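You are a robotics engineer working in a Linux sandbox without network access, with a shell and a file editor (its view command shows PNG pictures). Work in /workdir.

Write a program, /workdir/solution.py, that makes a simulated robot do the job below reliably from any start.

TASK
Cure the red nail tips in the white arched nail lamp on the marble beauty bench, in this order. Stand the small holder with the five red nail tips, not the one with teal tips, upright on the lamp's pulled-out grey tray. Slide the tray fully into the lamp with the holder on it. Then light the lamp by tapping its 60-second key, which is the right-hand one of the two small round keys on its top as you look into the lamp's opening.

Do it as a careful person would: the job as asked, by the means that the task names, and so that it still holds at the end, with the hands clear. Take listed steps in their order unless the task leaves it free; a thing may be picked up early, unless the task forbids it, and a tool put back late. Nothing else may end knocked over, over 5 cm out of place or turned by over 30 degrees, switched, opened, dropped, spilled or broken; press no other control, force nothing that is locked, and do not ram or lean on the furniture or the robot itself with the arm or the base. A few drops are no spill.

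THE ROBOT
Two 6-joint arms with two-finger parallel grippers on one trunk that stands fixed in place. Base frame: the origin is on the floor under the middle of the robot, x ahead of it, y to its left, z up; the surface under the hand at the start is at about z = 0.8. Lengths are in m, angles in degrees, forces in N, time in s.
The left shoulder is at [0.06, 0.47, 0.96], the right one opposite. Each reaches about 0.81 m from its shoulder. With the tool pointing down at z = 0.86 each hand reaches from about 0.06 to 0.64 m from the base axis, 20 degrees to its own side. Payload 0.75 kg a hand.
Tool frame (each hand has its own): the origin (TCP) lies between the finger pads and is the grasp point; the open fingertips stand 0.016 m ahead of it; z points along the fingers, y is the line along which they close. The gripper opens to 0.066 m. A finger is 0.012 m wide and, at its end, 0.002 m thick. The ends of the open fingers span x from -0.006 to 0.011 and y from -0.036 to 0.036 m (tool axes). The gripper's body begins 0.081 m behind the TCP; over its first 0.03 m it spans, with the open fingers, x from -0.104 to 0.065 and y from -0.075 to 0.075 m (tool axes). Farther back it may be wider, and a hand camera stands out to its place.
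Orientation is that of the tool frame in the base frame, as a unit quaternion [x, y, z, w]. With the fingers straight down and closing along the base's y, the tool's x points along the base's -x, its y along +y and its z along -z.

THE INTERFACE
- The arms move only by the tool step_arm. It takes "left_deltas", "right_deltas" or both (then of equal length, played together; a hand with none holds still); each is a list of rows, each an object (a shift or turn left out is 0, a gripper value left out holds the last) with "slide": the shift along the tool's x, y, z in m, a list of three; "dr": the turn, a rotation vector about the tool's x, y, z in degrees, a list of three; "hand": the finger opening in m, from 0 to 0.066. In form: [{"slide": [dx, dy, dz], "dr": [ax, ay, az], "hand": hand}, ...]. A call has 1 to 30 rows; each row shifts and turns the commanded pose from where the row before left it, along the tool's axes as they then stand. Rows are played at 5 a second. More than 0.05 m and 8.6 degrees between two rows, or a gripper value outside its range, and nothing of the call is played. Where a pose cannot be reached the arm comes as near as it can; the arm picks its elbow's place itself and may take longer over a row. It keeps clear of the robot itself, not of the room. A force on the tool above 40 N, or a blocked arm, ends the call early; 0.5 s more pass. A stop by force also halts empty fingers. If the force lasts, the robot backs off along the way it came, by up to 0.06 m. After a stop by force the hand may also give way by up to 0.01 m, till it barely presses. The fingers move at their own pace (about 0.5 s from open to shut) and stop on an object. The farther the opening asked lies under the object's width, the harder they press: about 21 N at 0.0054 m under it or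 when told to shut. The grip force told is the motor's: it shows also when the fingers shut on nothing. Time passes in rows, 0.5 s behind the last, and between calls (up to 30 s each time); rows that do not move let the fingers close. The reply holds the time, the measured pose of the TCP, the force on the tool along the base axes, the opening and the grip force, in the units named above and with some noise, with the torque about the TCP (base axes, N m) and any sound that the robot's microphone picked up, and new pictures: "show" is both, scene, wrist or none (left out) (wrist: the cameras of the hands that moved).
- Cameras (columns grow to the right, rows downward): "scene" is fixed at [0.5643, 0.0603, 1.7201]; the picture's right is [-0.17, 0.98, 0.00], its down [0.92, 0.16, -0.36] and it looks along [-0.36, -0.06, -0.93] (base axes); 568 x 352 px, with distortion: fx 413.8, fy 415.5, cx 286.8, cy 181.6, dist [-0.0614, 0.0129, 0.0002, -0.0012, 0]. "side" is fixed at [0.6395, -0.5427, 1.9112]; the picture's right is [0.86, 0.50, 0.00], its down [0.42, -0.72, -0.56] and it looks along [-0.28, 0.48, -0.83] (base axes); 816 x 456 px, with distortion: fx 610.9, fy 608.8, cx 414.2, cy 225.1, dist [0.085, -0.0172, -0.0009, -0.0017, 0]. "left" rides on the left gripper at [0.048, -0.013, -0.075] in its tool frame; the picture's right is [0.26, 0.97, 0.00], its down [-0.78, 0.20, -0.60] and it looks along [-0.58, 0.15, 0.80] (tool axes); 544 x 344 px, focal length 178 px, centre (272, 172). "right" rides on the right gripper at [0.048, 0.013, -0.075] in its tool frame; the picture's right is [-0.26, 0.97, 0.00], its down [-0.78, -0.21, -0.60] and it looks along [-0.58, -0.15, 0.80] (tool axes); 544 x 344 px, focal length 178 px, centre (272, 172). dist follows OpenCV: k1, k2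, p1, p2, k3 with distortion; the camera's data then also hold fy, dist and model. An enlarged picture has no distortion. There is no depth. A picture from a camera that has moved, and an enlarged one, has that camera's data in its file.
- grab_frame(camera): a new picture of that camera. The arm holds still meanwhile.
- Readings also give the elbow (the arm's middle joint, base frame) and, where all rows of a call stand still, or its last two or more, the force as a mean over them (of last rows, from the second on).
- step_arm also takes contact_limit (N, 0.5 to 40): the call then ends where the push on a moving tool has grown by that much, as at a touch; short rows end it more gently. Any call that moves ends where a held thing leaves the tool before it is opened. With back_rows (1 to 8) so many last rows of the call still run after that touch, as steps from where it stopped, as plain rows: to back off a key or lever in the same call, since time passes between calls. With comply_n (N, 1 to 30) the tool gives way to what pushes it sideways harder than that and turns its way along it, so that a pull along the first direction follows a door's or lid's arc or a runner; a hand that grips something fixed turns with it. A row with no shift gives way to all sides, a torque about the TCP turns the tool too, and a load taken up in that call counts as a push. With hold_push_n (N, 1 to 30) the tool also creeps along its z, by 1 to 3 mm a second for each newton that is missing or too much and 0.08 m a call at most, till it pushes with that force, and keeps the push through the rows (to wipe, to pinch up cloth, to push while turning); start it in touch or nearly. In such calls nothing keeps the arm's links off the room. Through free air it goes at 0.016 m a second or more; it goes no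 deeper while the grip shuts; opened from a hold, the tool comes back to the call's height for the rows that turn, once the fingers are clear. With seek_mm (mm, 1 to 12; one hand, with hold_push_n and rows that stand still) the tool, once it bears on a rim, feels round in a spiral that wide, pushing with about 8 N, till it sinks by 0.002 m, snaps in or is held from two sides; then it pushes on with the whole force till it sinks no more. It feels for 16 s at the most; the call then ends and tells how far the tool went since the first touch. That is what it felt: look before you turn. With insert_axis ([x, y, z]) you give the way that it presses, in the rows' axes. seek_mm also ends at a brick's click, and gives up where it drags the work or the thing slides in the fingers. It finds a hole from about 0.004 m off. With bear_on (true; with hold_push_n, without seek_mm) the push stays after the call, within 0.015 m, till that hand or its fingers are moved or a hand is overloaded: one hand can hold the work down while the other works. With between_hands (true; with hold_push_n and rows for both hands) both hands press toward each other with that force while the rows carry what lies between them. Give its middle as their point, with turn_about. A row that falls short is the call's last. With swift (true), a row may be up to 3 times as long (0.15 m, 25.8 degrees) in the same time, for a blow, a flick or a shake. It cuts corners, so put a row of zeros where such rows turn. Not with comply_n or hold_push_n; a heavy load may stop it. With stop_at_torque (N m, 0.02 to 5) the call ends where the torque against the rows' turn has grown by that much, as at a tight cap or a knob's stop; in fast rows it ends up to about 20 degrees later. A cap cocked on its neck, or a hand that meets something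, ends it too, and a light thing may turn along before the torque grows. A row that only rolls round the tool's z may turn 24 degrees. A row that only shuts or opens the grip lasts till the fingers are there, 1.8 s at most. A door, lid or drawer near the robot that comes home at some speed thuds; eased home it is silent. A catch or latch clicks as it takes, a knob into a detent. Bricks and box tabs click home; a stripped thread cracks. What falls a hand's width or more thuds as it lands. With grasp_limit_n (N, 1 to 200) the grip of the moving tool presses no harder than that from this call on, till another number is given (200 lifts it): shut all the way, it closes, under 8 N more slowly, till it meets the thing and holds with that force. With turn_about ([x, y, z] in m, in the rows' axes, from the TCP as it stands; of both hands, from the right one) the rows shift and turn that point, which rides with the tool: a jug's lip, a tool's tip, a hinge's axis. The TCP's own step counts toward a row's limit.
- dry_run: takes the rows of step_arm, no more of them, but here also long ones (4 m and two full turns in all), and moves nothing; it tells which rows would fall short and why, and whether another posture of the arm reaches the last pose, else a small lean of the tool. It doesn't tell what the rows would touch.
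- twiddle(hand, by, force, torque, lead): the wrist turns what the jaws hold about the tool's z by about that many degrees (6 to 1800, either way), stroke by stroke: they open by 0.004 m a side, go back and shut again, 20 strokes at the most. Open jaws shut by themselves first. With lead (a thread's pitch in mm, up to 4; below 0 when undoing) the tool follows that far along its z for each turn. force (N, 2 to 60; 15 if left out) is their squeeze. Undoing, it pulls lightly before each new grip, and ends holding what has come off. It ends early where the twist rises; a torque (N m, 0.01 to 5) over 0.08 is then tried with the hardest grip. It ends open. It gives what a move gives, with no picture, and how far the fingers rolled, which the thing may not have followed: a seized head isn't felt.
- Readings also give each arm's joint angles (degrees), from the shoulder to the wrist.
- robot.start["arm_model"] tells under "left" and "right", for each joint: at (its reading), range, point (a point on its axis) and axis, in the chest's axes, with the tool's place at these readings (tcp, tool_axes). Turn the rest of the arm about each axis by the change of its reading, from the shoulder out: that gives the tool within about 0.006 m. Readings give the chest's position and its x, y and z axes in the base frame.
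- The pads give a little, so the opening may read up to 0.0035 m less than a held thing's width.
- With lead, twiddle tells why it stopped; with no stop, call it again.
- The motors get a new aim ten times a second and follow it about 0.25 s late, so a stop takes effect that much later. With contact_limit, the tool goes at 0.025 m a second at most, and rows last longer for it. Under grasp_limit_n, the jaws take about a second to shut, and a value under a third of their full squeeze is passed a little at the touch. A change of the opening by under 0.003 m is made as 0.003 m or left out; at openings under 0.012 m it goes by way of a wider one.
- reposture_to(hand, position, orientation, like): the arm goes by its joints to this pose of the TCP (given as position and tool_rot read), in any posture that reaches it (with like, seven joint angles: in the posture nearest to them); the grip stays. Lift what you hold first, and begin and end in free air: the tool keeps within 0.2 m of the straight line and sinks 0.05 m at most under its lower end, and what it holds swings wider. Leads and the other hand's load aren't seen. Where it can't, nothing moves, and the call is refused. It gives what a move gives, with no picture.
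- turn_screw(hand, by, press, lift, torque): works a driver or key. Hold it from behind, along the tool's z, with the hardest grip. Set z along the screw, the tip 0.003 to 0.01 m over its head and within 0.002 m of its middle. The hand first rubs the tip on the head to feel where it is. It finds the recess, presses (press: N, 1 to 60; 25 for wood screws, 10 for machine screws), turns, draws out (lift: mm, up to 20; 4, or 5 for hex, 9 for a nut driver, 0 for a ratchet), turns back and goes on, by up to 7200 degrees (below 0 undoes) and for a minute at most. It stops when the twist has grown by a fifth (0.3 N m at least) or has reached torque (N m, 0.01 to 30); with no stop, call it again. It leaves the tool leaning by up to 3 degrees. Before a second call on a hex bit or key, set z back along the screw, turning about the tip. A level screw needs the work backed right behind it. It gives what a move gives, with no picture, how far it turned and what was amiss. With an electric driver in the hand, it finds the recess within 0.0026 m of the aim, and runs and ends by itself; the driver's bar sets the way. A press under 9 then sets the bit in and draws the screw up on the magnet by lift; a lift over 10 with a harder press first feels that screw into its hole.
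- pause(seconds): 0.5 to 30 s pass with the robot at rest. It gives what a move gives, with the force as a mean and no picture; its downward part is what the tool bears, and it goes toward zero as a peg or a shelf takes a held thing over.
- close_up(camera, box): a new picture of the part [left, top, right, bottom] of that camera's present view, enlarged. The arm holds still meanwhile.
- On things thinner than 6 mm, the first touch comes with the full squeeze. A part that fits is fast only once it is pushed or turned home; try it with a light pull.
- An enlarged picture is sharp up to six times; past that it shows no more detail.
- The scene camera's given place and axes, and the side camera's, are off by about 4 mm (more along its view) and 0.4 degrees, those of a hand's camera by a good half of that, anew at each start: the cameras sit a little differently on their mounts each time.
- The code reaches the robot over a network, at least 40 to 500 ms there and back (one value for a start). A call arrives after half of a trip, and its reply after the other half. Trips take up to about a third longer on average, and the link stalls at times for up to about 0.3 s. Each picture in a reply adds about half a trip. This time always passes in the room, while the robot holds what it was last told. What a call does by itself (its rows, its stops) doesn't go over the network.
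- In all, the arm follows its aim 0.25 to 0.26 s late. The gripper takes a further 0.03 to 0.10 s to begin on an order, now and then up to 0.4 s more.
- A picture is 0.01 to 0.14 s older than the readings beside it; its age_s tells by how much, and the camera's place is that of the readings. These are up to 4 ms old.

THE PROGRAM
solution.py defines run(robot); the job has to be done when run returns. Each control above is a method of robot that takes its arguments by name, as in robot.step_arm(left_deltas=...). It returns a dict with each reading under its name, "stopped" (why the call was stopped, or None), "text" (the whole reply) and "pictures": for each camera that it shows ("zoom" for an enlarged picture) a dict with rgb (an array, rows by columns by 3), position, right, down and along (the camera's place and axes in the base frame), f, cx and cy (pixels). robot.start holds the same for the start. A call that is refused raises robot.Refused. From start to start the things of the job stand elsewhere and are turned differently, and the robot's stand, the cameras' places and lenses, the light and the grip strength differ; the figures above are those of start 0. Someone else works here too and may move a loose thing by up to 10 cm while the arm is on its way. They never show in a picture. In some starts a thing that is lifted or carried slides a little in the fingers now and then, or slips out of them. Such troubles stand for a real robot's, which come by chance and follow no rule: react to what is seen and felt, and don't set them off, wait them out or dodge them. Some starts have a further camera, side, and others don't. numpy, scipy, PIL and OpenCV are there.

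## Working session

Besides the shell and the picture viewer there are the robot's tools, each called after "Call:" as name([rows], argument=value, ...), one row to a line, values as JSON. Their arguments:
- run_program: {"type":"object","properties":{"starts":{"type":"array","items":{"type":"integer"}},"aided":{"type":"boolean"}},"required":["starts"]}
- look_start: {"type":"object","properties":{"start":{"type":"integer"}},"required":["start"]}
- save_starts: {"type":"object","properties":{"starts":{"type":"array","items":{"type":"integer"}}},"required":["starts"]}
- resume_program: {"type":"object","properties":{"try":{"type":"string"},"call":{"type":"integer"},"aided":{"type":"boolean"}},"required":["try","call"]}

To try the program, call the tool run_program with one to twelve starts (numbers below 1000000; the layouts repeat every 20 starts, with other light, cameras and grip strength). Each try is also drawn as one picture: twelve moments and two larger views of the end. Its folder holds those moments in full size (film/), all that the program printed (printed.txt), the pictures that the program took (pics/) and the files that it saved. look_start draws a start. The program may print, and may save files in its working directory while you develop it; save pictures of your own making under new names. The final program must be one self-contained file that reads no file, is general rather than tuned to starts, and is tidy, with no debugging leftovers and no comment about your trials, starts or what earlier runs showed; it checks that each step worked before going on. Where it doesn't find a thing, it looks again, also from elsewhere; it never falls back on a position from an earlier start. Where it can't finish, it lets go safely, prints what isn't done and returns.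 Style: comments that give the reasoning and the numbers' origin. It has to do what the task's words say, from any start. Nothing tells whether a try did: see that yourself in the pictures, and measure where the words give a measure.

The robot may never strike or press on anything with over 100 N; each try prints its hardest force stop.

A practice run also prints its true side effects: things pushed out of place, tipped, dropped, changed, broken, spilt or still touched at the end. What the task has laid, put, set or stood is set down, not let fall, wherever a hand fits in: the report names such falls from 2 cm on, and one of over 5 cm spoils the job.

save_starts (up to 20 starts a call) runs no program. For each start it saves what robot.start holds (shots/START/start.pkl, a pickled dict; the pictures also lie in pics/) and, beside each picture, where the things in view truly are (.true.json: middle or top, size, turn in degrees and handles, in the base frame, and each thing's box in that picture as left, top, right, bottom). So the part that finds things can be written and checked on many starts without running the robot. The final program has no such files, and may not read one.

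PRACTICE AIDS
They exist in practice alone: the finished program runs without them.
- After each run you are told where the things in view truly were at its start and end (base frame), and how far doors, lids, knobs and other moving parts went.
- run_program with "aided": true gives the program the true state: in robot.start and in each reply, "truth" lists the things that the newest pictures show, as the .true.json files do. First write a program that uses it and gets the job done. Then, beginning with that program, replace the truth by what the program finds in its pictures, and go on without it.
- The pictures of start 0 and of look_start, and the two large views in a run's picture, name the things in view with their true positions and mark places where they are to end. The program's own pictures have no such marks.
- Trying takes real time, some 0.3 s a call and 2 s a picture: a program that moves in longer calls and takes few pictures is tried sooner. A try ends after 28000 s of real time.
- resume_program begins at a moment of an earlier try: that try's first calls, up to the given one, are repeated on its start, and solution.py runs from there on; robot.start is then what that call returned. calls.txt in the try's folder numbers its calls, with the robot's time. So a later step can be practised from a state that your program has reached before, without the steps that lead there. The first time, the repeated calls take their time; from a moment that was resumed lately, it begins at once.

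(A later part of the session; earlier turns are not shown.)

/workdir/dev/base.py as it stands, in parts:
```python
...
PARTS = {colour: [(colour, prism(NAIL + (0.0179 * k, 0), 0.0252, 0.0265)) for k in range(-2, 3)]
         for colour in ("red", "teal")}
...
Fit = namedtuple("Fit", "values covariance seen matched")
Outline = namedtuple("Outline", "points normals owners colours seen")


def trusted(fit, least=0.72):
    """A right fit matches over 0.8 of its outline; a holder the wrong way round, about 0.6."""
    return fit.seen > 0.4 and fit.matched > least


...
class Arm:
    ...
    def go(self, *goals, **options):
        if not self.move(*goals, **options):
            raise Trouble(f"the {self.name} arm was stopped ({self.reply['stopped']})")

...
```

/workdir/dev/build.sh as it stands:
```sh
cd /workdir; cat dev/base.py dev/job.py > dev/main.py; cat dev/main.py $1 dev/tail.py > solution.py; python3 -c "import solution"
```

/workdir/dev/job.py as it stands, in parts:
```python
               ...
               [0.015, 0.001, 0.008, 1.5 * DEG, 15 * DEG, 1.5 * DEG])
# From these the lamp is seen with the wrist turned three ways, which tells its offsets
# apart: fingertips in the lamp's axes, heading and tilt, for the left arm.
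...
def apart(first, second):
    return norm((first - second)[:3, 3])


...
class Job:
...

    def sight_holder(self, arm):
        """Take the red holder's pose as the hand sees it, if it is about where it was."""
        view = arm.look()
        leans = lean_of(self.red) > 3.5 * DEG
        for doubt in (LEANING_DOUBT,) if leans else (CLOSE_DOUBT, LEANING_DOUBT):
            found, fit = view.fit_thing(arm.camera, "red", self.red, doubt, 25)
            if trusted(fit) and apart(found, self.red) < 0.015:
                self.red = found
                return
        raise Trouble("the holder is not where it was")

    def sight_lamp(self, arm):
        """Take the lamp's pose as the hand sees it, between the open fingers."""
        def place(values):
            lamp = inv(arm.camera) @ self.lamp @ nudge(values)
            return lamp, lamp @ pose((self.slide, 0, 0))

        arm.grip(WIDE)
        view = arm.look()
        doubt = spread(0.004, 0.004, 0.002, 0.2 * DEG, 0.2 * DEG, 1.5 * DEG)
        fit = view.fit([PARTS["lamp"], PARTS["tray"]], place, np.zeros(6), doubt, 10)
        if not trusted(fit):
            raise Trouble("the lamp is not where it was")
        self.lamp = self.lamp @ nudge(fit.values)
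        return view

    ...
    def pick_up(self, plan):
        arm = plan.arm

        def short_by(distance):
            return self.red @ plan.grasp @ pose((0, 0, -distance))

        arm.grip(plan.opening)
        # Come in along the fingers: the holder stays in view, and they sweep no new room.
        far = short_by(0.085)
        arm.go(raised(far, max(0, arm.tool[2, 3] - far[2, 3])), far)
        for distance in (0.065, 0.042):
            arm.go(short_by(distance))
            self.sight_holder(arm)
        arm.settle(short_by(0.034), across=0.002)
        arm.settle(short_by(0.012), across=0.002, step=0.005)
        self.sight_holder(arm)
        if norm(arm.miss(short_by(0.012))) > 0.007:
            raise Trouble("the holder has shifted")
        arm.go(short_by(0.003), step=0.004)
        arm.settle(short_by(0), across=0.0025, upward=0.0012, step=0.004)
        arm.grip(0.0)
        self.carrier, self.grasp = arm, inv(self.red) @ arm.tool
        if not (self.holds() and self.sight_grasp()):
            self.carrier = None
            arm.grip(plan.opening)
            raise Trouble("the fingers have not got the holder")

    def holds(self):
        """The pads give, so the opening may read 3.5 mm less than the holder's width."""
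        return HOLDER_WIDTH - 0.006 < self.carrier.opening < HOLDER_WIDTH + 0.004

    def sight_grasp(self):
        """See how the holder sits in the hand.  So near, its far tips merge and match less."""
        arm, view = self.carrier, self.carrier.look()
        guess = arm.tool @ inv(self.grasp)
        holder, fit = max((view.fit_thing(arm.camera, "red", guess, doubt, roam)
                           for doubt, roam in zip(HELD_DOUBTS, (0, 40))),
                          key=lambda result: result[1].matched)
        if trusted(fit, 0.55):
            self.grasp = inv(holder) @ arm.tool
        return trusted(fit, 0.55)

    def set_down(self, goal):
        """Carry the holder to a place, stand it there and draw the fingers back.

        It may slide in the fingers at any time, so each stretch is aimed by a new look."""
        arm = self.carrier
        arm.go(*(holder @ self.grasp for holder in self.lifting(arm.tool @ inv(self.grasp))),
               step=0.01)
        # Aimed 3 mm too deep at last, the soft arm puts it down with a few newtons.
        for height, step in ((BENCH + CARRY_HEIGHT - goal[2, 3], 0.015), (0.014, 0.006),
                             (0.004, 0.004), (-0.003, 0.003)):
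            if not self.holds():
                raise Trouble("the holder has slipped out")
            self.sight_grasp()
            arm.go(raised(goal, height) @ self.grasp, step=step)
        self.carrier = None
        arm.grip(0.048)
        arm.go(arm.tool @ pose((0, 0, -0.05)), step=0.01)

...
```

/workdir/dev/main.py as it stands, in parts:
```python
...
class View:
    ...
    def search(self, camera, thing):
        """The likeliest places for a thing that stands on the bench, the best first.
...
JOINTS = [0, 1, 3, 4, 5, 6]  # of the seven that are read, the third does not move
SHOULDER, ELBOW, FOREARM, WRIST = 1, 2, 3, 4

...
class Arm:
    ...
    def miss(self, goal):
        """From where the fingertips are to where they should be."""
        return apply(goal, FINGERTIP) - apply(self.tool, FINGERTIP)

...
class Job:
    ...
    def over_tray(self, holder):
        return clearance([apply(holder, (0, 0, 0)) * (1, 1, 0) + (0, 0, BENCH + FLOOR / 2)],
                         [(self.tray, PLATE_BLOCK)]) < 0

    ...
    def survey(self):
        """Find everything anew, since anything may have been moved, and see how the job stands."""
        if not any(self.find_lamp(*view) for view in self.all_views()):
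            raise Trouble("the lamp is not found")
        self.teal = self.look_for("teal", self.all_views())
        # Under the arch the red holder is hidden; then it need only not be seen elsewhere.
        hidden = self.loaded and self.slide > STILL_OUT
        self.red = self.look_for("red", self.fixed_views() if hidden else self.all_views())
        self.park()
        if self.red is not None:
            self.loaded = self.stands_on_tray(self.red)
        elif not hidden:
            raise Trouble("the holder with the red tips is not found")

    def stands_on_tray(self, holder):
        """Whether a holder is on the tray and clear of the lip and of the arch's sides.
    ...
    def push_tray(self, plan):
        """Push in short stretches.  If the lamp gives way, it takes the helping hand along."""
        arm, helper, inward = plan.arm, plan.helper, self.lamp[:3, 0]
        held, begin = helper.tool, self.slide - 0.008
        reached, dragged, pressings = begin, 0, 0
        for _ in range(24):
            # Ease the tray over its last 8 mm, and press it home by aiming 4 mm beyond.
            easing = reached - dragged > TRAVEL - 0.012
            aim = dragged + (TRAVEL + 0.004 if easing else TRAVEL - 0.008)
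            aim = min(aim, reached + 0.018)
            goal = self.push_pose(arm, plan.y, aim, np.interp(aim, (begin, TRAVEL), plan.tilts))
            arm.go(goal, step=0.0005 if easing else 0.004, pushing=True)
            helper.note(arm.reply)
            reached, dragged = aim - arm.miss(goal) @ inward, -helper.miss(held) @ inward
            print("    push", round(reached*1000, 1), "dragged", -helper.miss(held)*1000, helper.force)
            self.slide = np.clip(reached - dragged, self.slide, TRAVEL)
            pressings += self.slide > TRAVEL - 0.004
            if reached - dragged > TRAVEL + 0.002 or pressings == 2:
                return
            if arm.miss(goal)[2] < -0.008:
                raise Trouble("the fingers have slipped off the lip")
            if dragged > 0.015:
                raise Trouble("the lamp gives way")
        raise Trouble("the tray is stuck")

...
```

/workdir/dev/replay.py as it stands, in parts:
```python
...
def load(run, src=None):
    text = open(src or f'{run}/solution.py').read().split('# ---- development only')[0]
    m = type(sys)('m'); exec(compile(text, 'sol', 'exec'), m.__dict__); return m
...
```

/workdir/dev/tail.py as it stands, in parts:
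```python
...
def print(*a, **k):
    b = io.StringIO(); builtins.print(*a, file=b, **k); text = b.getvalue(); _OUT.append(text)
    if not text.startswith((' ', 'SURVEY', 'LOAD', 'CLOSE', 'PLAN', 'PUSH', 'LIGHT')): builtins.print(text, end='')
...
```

View /tmp/t.png

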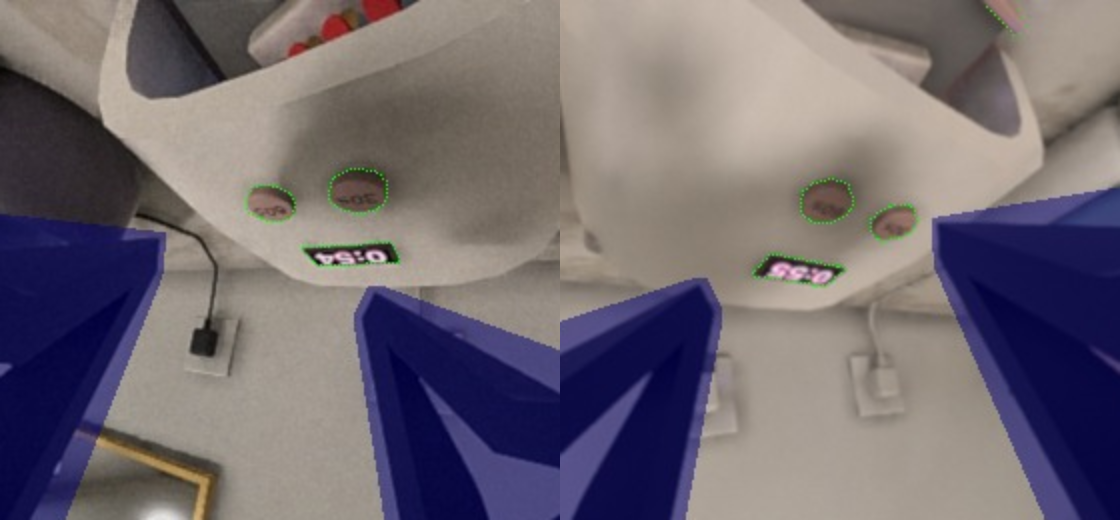

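```bash
cd /workdir && python3 - <<'EOF'
s = open('dev/job.py').read()
def rep(a, b):
    global s
    assert s.count(a) == 1, a
    s = s.replace(a, b)
rep('''# From these the lamp is seen with''', '''# The match that will do where a pose is known closely beforehand.  From near by, the far tips
# merge and lit digits wash out the display's edge, so that a right fit may match only 0.6.
FAIR = 0.5
# From these the lamp is seen with''')
rep('''    def sight_holder(self, arm):
''', '''    def sight_holder(self, arm, least=GOOD):
''')
rep('''            if trusted(fit) and apart(found, self.red) < 0.015:''', '''            if trusted(fit, least) and apart(found, self.red) < 0.015:''')
rep('''        fit = view.fit([PARTS["lamp"], PARTS["tray"]], place, np.zeros(6), doubt, 10)
        if not trusted(fit):
''', '''        things = ("lamp",) if self.closed else ("lamp", "tray")
        fit = view.fit([PARTS[thing] for thing in things], place, np.zeros(6), doubt, 10)
        if not trusted(fit, FAIR):
''')
rep('''        self.sight_holder(arm)
        if norm(arm.miss''', '''        self.sight_holder(arm, FAIR)
        if norm(arm.miss''')
rep('''        if not (self.holds() and self.sight_grasp()):''', '''        if not self.holds():''')
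rep('''        """See how the holder sits in the hand.  So near, its far tips merge and match less."""''',
    '''        """See how the holder sits in the hand."""''')
rep('''        if trusted(fit, 0.55):
            self.grasp = inv(holder) @ arm.tool
        return trusted(fit, 0.55)
''', '''        if trusted(fit, FAIR):
            self.grasp = inv(holder) @ arm.tool
''')
rep('''        arm = self.carrier
        arm.go(*(holder @ self.grasp''', '''        arm = self.carrier
        self.sight_grasp()
        arm.go(*(holder @ self.grasp''')
open('dev/job.py', 'w').write(s)
b = open('dev/base.py').read()
old = '''def trusted(fit, least=0.72):
    """A right fit matches over 0.8 of its outline; a holder the wrong way round, about 0.6."""
    return fit.seen > 0.4 and fit.matched > least
'''
new = '''# A right fit matches over 0.8 of its outline; a holder the wrong way round, about 0.6.
GOOD = 0.72


def trusted(fit, least=GOOD):
    return fit.seen > 0.4 and fit.matched > least
'''
assert old in b
b = b.replace('''Outline = namedtuple("Outline", "points normals owners colours seen")


''' + old, '''Outline = namedtuple("Outline", "points normals owners colours seen")
''' + new)
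open('dev/base.py', 'w').write(b)
EOF
sh dev/build.sh; grep -n -A8 "^Fit = " dev/base.py
python3 - <<'EOF'
import glob, re, pickle, numpy as np, collections
# lowest accepted matches by kind of look, over all recent tries
kinds = collections.defaultdict(list)
for f in sorted(glob.glob('/workdir/runs/01[34678]_*/debug.txt')):
    L = pickle.load(open(f.replace('debug.txt','log.pkl'),'rb'))
    best = {}
    for c,col,s,m,rest in re.findall(r'fit#\d+ c(\d+) (\w+) seen ([\d.]+) match ([\d.]+) (.*)', open(f).read()):
        n,k,r = L[int(c)]
        cam = k.get('camera','?'); cam = 'hand' if cam in ('left','right') else cam
        kind = (n, cam, col, 'cal' if rest.count('[')>2 else '')
        key = (c, kind); best[key] = max(best.get(key,(0,0)), (float(m), float(s)))
    for (c,kind),(m,s) in best.items(): kinds[kind].append((m, s, f.split('/')[3][4:]+'/'+c))
for kind, v in kinds.items():
    v.sort(); print(kind, len(v), [f'{m} {w}' for m,s,w in v if m>0.05][:5], 'min seen', min(s for m,s,w in v if m>0.5))
EOF
```

```text
179:Fit = namedtuple("Fit", "values covariance seen matched")
180-Outline = namedtuple("Outline", "points normals owners colours seen")
181-# A right fit matches over 0.8 of its outline; a holder the wrong way round, about 0.6.
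182-GOOD = 0.72
183-
184-
185-def trusted(fit, least=GOOD):
186-    return fit.seen > 0.4 and fit.matched > least
187-
('close_up', 'scene', 'pink', '') 300 ['0.65 start30/66', '0.66 start30/91', '0.68 start27/39', '0.7 start30/38', '0.75 start1009/5'] min seen 0.84
('close_up', 'scene', 'teal', '') 150 ['0.99 start1004/48', '0.99 start1004/7', '1.0 start10/106', '1.0 start10/154', '1.0 start10/27'] min seen 1.0
('close_up', 'scene', 'red', '') 217 ['0.06 start11/106', '0.07 start1014/99', '0.07 start19/105', '0.08 start11/105', '0.09 start1017/103'] min seen 1.0
('grab_frame', 'hand', 'pink', 'cal') 84 ['0.91 start1016/16', '0.92 start13/56', '0.93 start12/16', '0.93 start1014/57', '0.94 start11/56'] min seen 0.1
('grab_frame', 'hand', 'red', '') 384 ['0.46 start1003/20', '0.48 start1018/20', '0.56 start12/37', '0.58 start12/35', '0.59 start1009/31'] min seen 0.85
('grab_frame', 'hand', 'pink', '') 130 ['0.77 start1016/162', '0.77 start13/124', '0.78 start1010/126', '0.79 start5/127', '0.79 start9/126'] min seen 0.5
('close_up', 'hand', 'red', '') 77 ['0.48 start9/101', '0.6 start9/98', '0.92 start33/114', '0.99 start1001/122', '0.99 start1014/105'] min seen 0.95
('close_up', 'side', 'red', '') 63 ['0.06 start12/233', '0.06 start18/105', '0.07 start1002/103', '0.07 start1008/113', '0.07 start1012/106'] min seen 1.0
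```

```bash
cd /workdir && python3 - <<'EOF'
import glob, re, pickle, numpy as np, collections
cal = []; mid = []
for f in sorted(glob.glob('/workdir/runs/01[34678]_*/debug.txt')):
    L = pickle.load(open(f.replace('debug.txt','log.pkl'),'rb')); name = f.split('/')[3]
    best = {}; groups = collections.defaultdict(list)
    for i,c,col,s,m,rest in re.findall(r'fit#(\d+) c(\d+) (\w+) seen ([\d.]+) match ([\d.]+) (.*)', open(f).read()):
        n,k,r = L[int(c)]
        if rest.count('[')>2: groups[c].append((float(s), float(m), i))
        elif k.get('camera') in ('scene','side') and col=='red': best[c] = max(best.get(c,0), float(m))
    for c,g in groups.items():
        if any(s<0.55 or m<0.8 for s,m,i in g): cal.append((name, c, g))
    mid += [(name, c, m) for c,m in best.items() if 0.3<m<0.95]
print(*cal, sep='\n'); print(mid)
EOF
```

```text
('013_start10', '16', [(0.99, 0.97, '6'), (0.97, 0.93, '7'), (0.49, 0.98, '8')])
('013_start10', '70', [(0.99, 0.94, '36'), (0.94, 0.96, '37'), (0.44, 0.98, '38')])
('013_start11', '16', [(0.99, 0.92, '6'), (0.97, 0.9, '7'), (0.5, 0.96, '8')])
('013_start11', '56', [(0.97, 0.88, '28'), (0.97, 0.9, '29'), (0.38, 0.94, '30')])
('013_start12', '16', [(0.89, 0.93, '6'), (0.96, 0.92, '7'), (0.5, 0.95, '8')])
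('013_start12', '56', [(0.99, 0.95, '28'), (0.97, 0.92, '29'), (0.5, 0.98, '30')])
('013_start4', '16', [(0.99, 0.95, '6'), (0.96, 0.92, '7'), (0.46, 0.97, '8')])
('013_start4', '56', [(0.99, 0.95, '28'), (0.97, 0.92, '29'), (0.48, 0.98, '30')])
('013_start5', '16', [(0.98, 0.94, '6'), (0.94, 0.88, '7'), (0.26, 0.95, '8')])
('013_start5', '59', [(1.0, 0.92, '28'), (0.98, 0.91, '29'), (0.47, 0.99, '30')])
('013_start7', '16', [(0.99, 0.93, '6'), (0.97, 0.89, '7'), (0.41, 0.98, '8')])
('013_start7', '56', [(1.0, 0.91, '28'), (0.97, 0.92, '29'), (0.5, 0.99, '30')])
('013_start8', '16', [(0.99, 0.93, '6'), (0.94, 0.87, '7'), (0.36, 0.97, '8')])
('013_start8', '56', [(0.97, 0.91, '28'), (0.95, 0.89, '29'), (0.35, 0.95, '30')])
('013_start9', '16', [(0.94, 0.95, '6'), (0.96, 0.93, '7'), (0.5, 0.97, '8')])
('013_start9', '56', [(1.0, 0.91, '28'), (0.96, 0.88, '29'), (0.3, 0.95, '30')])
('014_start12', '16', [(0.9, 0.92, '6'), (0.96, 0.86, '7'), (0.5, 0.93, '8')])
('014_start12', '56', [(0.99, 0.96, '28'), (0.97, 0.92, '29'), (0.5, 0.98, '30')])
('014_start13', '16', [(1.0, 0.92, '6'), (0.97, 0.9, '7'), (0.5, 0.97, '8')])
('014_start13', '56', [(0.99, 0.89, '28'), (0.95, 0.86, '29'), (0.5, 0.92, '30')])
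('014_start14', '16', [(1.0, 0.94, '6'), (0.96, 0.93, '7'), (0.43, 0.95, '8')])
('014_start14', '89', [(0.96, 0.97, '39'), (0.97, 0.92, '40'), (0.47, 0.98, '41')])
('014_start15', '16', [(1.0, 0.88, '6'), (0.97, 0.9, '7'), (0.31, 0.98, '8')])
('014_start15', '56', [(0.96, 0.92, '28'), (0.97, 0.87, '29'), (0.48, 0.96, '30')])
('014_start16', '16', [(0.99, 0.94, '6'), (0.95, 0.89, '7'), (0.37, 0.98, '8')])
('014_start16', '57', [(0.94, 0.94, '28'), (0.96, 0.93, '29'), (0.47, 0.98, '30')])
('014_start17', '16', [(1.0, 0.95, '6'), (0.98, 0.91, '7'), (0.5, 0.97, '8')])
('014_start17', '56', [(0.96, 0.93, '28'), (0.96, 0.91, '29'), (0.5, 0.99, '30')])
('014_start18', '16', [(0.95, 0.95, '6'), (0.96, 0.9, '7'), (0.47, 0.98, '8')])
('014_start18', '56', [(0.99, 0.94, '28'), (0.97, 0.96, '29'), (0.5, 0.99, '30')])
('014_start19', '16', [(1.0, 0.94, '6'), (0.97, 0.92, '7'), (0.23, 0.96, '8')])
('014_start19', '58', [(1.0, 0.88, '28'), (0.89, 0.9, '29'), (0.25, 0.98, '30')])
('016_start20', '16', [(1.0, 0.96, '6'), (0.98, 0.91, '7'), (0.5, 0.99, '8')])
('016_start20', '88', [(1.0, 0.91, '49'), (0.98, 0.91, '50'), (0.5, 0.97, '51')])
('016_start22', '16', [(0.99, 0.93, '6'), (0.96, 0.91, '7'), (0.38, 0.96, '8')])
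('016_start22', '84', [(0.99, 0.96, '39'), (0.96, 0.94, '40'), (0.44, 1.0, '41')])
('016_start27', '16', [(1.0, 0.91, '6'), (0.97, 0.92, '7'), (0.48, 0.97, '8')])
('016_start27', '83', [(0.99, 0.95, '41'), (0.96, 0.94, '42'), (0.43, 1.0, '43')])
('016_start30', '16', [(0.99, 0.95, '6'), (0.97, 0.91, '7'), (0.5, 0.97, '8')])
('016_start30', '136', [(1.0, 0.94, '64'), (0.94, 0.95, '65'), (0.36, 0.99, '66')])
('016_start33', '16', [(0.98, 0.89, '6'), (0.93, 0.92, '7'), (0.42, 0.97, '8')])
('016_start33', '64', [(1.0, 0.93, '30'), (0.98, 0.9, '31'), (0.5, 0.97, '32')])
('016_start38', '16', [(0.96, 0.93, '6'), (0.96, 0.91, '7'), (0.48, 0.97, '8')])
('016_start38', '82', [(0.99, 0.95, '39'), (0.97, 0.92, '40'), (0.48, 0.99, '41')])
('017_start1000', '16', [(1.0, 0.94, '6'), (0.98, 0.92, '7'), (0.5, 0.98, '8')])
('017_start1000', '56', [(1.0, 0.92, '28'), (0.98, 0.92, '29'), (0.5, 0.95, '30')])
('017_start1001', '16', [(0.95, 0.93, '6'), (0.96, 0.9, '7'), (0.5, 0.94, '8')])
('017_start1001', '36', [(1.0, 0.91, '17'), (0.96, 0.91, '18'), (0.37, 0.98, '19')])
('017_start1002', '16', [(1.0, 0.94, '6'), (0.96, 0.91, '7'), (0.42, 0.98, '8')])
('017_start1002', '57', [(0.99, 0.93, '28'), (0.96, 0.92, '29'), (0.42, 0.96, '30')])
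('017_start1003', '16', [(1.0, 0.95, '6'), (0.96, 0.93, '7'), (0.1, 1.0, '8')])
('017_start1003', '69', [(0.99, 0.94, '36'), (0.96, 0.95, '37'), (0.38, 0.98, '38')])
('017_start1004', '16', [(1.0, 0.94, '7'), (0.97, 0.95, '8'), (0.5, 0.98, '9')])
('017_start1004', '57', [(0.99, 0.97, '29'), (0.96, 0.94, '30'), (0.46, 0.97, '31')])
('017_start1005', '16', [(0.97, 0.94, '6'), (0.94, 0.9, '7'), (0.23, 0.99, '8')])
('017_start1005', '96', [(1.0, 0.94, '49'), (0.98, 0.93, '50'), (0.47, 0.99, '51')])
('017_start1006', '16', [(0.99, 0.93, '6'), (0.97, 0.88, '7'), (0.5, 0.94, '8')])
('017_start1006', '56', [(1.0, 0.93, '28'), (0.97, 0.94, '29'), (0.32, 0.98, '30')])
('017_start1007', '16', [(1.0, 0.92, '6'), (0.99, 0.9, '7'), (0.43, 0.99, '8')])
('017_start1007', '56', [(1.0, 0.94, '28'), (0.97, 0.89, '29'), (0.4, 0.95, '30')])
('017_start1008', '16', [(1.0, 0.94, '7'), (0.85, 0.93, '8'), (0.46, 0.96, '9')])
('017_start1008', '69', [(0.96, 0.91, '38'), (0.94, 0.85, '39'), (0.42, 0.96, '40')])
('017_start1009', '16', [(0.93, 0.92, '6'), (0.95, 0.89, '7'), (0.43, 0.97, '8')])
('017_start1009', '56', [(1.0, 0.93, '28'), (0.97, 0.95, '29'), (0.47, 0.99, '30')])
('018_start1010', '16', [(0.98, 0.93, '6'), (0.97, 0.9, '7'), (0.5, 0.94, '8')])
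('018_start1010', '56', [(1.0, 0.92, '28'), (0.89, 0.95, '29'), (0.46, 0.97, '30')])
('018_start1011', '16', [(0.98, 0.96, '6'), (0.96, 0.94, '7'), (0.5, 0.93, '8')])
('018_start1011', '36', [(0.96, 0.89, '17'), (0.97, 0.9, '18'), (0.46, 0.97, '19')])
('018_start1012', '16', [(0.72, 0.91, '6'), (0.94, 0.88, '7'), (0.45, 0.95, '8')])
('018_start1012', '59', [(1.0, 0.91, '28'), (0.98, 0.91, '29'), (0.47, 0.95, '30')])
('018_start1013', '16', [(0.99, 0.95, '6'), (0.96, 0.9, '7'), (0.46, 0.98, '8')])
('018_start1013', '57', [(0.98, 0.93, '28'), (0.95, 0.9, '29'), (0.5, 0.96, '30')])
('018_start1014', '16', [(0.99, 0.91, '6'), (0.96, 0.9, '7'), (0.44, 0.97, '8')])
('018_start1014', '57', [(0.97, 0.93, '28'), (0.98, 0.91, '29'), (0.5, 0.93, '30')])
('018_start1015', '16', [(1.0, 0.92, '6'), (0.97, 0.89, '7'), (0.32, 0.96, '8')])
('018_start1015', '58', [(0.96, 0.93, '28'), (0.97, 0.91, '29'), (0.48, 0.97, '30')])
('018_start1016', '16', [(1.0, 0.91, '6'), (0.95, 0.87, '7'), (0.2, 0.91, '8')])
('018_start1016', '95', [(0.94, 0.96, '47'), (0.96, 0.95, '48'), (0.38, 0.96, '49')])
('018_start1017', '16', [(0.99, 0.96, '7'), (0.98, 0.95, '8'), (0.5, 0.99, '9')])
('018_start1017', '58', [(0.96, 0.95, '29'), (0.97, 0.96, '30'), (0.5, 0.97, '31')])
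('018_start1018', '16', [(0.95, 0.97, '6'), (0.96, 0.92, '7'), (0.5, 0.98, '8')])
('018_start1018', '69', [(0.99, 0.91, '36'), (0.96, 0.87, '37'), (0.5, 0.97, '38')])
('018_start1019', '16', [(1.0, 0.94, '6'), (0.98, 0.92, '7'), (0.34, 0.98, '8')])
('018_start1019', '72', [(1.0, 0.95, '36'), (0.97, 0.85, '37'), (0.1, 0.92, '38')])
[('013_start12', '68', 0.64), ('013_start12', '109', 0.6), ('013_start12', '148', 0.68), ('013_start12', '188', 0.53), ('013_start5', '72', 0.54), ('013_start8', '66', 0.57), ('013_start8', '67', 0.4), ('013_start8', '68', 0.31), ('016_start20', '44', 0.6), ('016_start33', '110', 0.48)]
```

```bash
cd /workdir && python3 - <<'EOF'
s = open('dev/job.py').read()
def rep(a, b):
    global s
    assert s.count(a) == 1, a
    s = s.replace(a, b)
rep('''            self.loaded = self.stands_on_tray(self.red)
''', '''            self.loaded = self.over_tray(self.red) if hidden else self.stands_on_tray(self.red)
''')
rep('''        # Under the arch the red holder is hidden; then it need only not be seen elsewhere.
''', '''        # The arch hides the red holder wholly or partly; then it need only not be seen elsewhere.
''')
rep('''            print("    push", round(reached*1000, 1), "dragged", -helper.miss(held)*1000, helper.force)
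''', '')
open('dev/job.py', 'w').write(s)
EOF
cat dev/base.py dev/job.py > dev/main.py && cp dev/main.py solution.py && python3 -c "import solution" && awk 'length>100{print FILENAME": "FNR": "length}' solution.py; grep -n "print(" solution.py
python3 - <<'EOF'
import ast, re, collections
src = open('/workdir/solution.py').read(); tree = ast.parse(src)
defs = set()
for n in ast.walk(tree):
    if isinstance(n, (ast.FunctionDef, ast.ClassDef)): defs.add(n.name)
    elif isinstance(n, ast.Name) and isinstance(n.ctx, ast.Store): defs.add(n.id)
    elif isinstance(n, ast.Attribute) and isinstance(n.ctx, ast.Store): defs.add(n.attr)
    elif isinstance(n, ast.alias): defs.add(n.asname or n.name)
    elif isinstance(n, ast.arg): defs.add(n.arg)
used = {n.id for n in ast.walk(tree) if isinstance(n, ast.Name) and isinstance(n.ctx, ast.Load)} | {n.attr for n in ast.walk(tree) if isinstance(n, ast.Attribute) and isinstance(n.ctx, ast.Load)}
print('unused:', sorted(defs - used)); print(len(src.splitlines()), 'lines')
print([l.strip() for l in src.splitlines() if re.search(r'#.*\b(start \d|trial|earlier run|debug|TODO)\b', l)])
EOF
```

```text
1311:            print(f"Looking again: {trouble}.")
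1318:            print(f"While clearing the hands: {trouble}.")
1320:        print(f"Not done: {'; '.join(job.undone())}.")
unused: ['FOREARM', '_', '__init__']
1320 lines
[]
```

```bash
cd /workdir && sed -i 's/^SHOULDER, ELBOW, FOREARM, WRIST = 1, 2, 3, 4$/SHOULDER, ELBOW, WRIST = 1, 2, 4/' dev/base.py && cat dev/base.py dev/job.py > dev/main.py && cp dev/main.py solution.py && python3 -c "import solution; print(solution.WRIST)" && md5sum solution.py && cp solution.py dev/final_v1.py
```

```text
4
647af15f287c0f48e1e036c9d874aaed  solution.py
```

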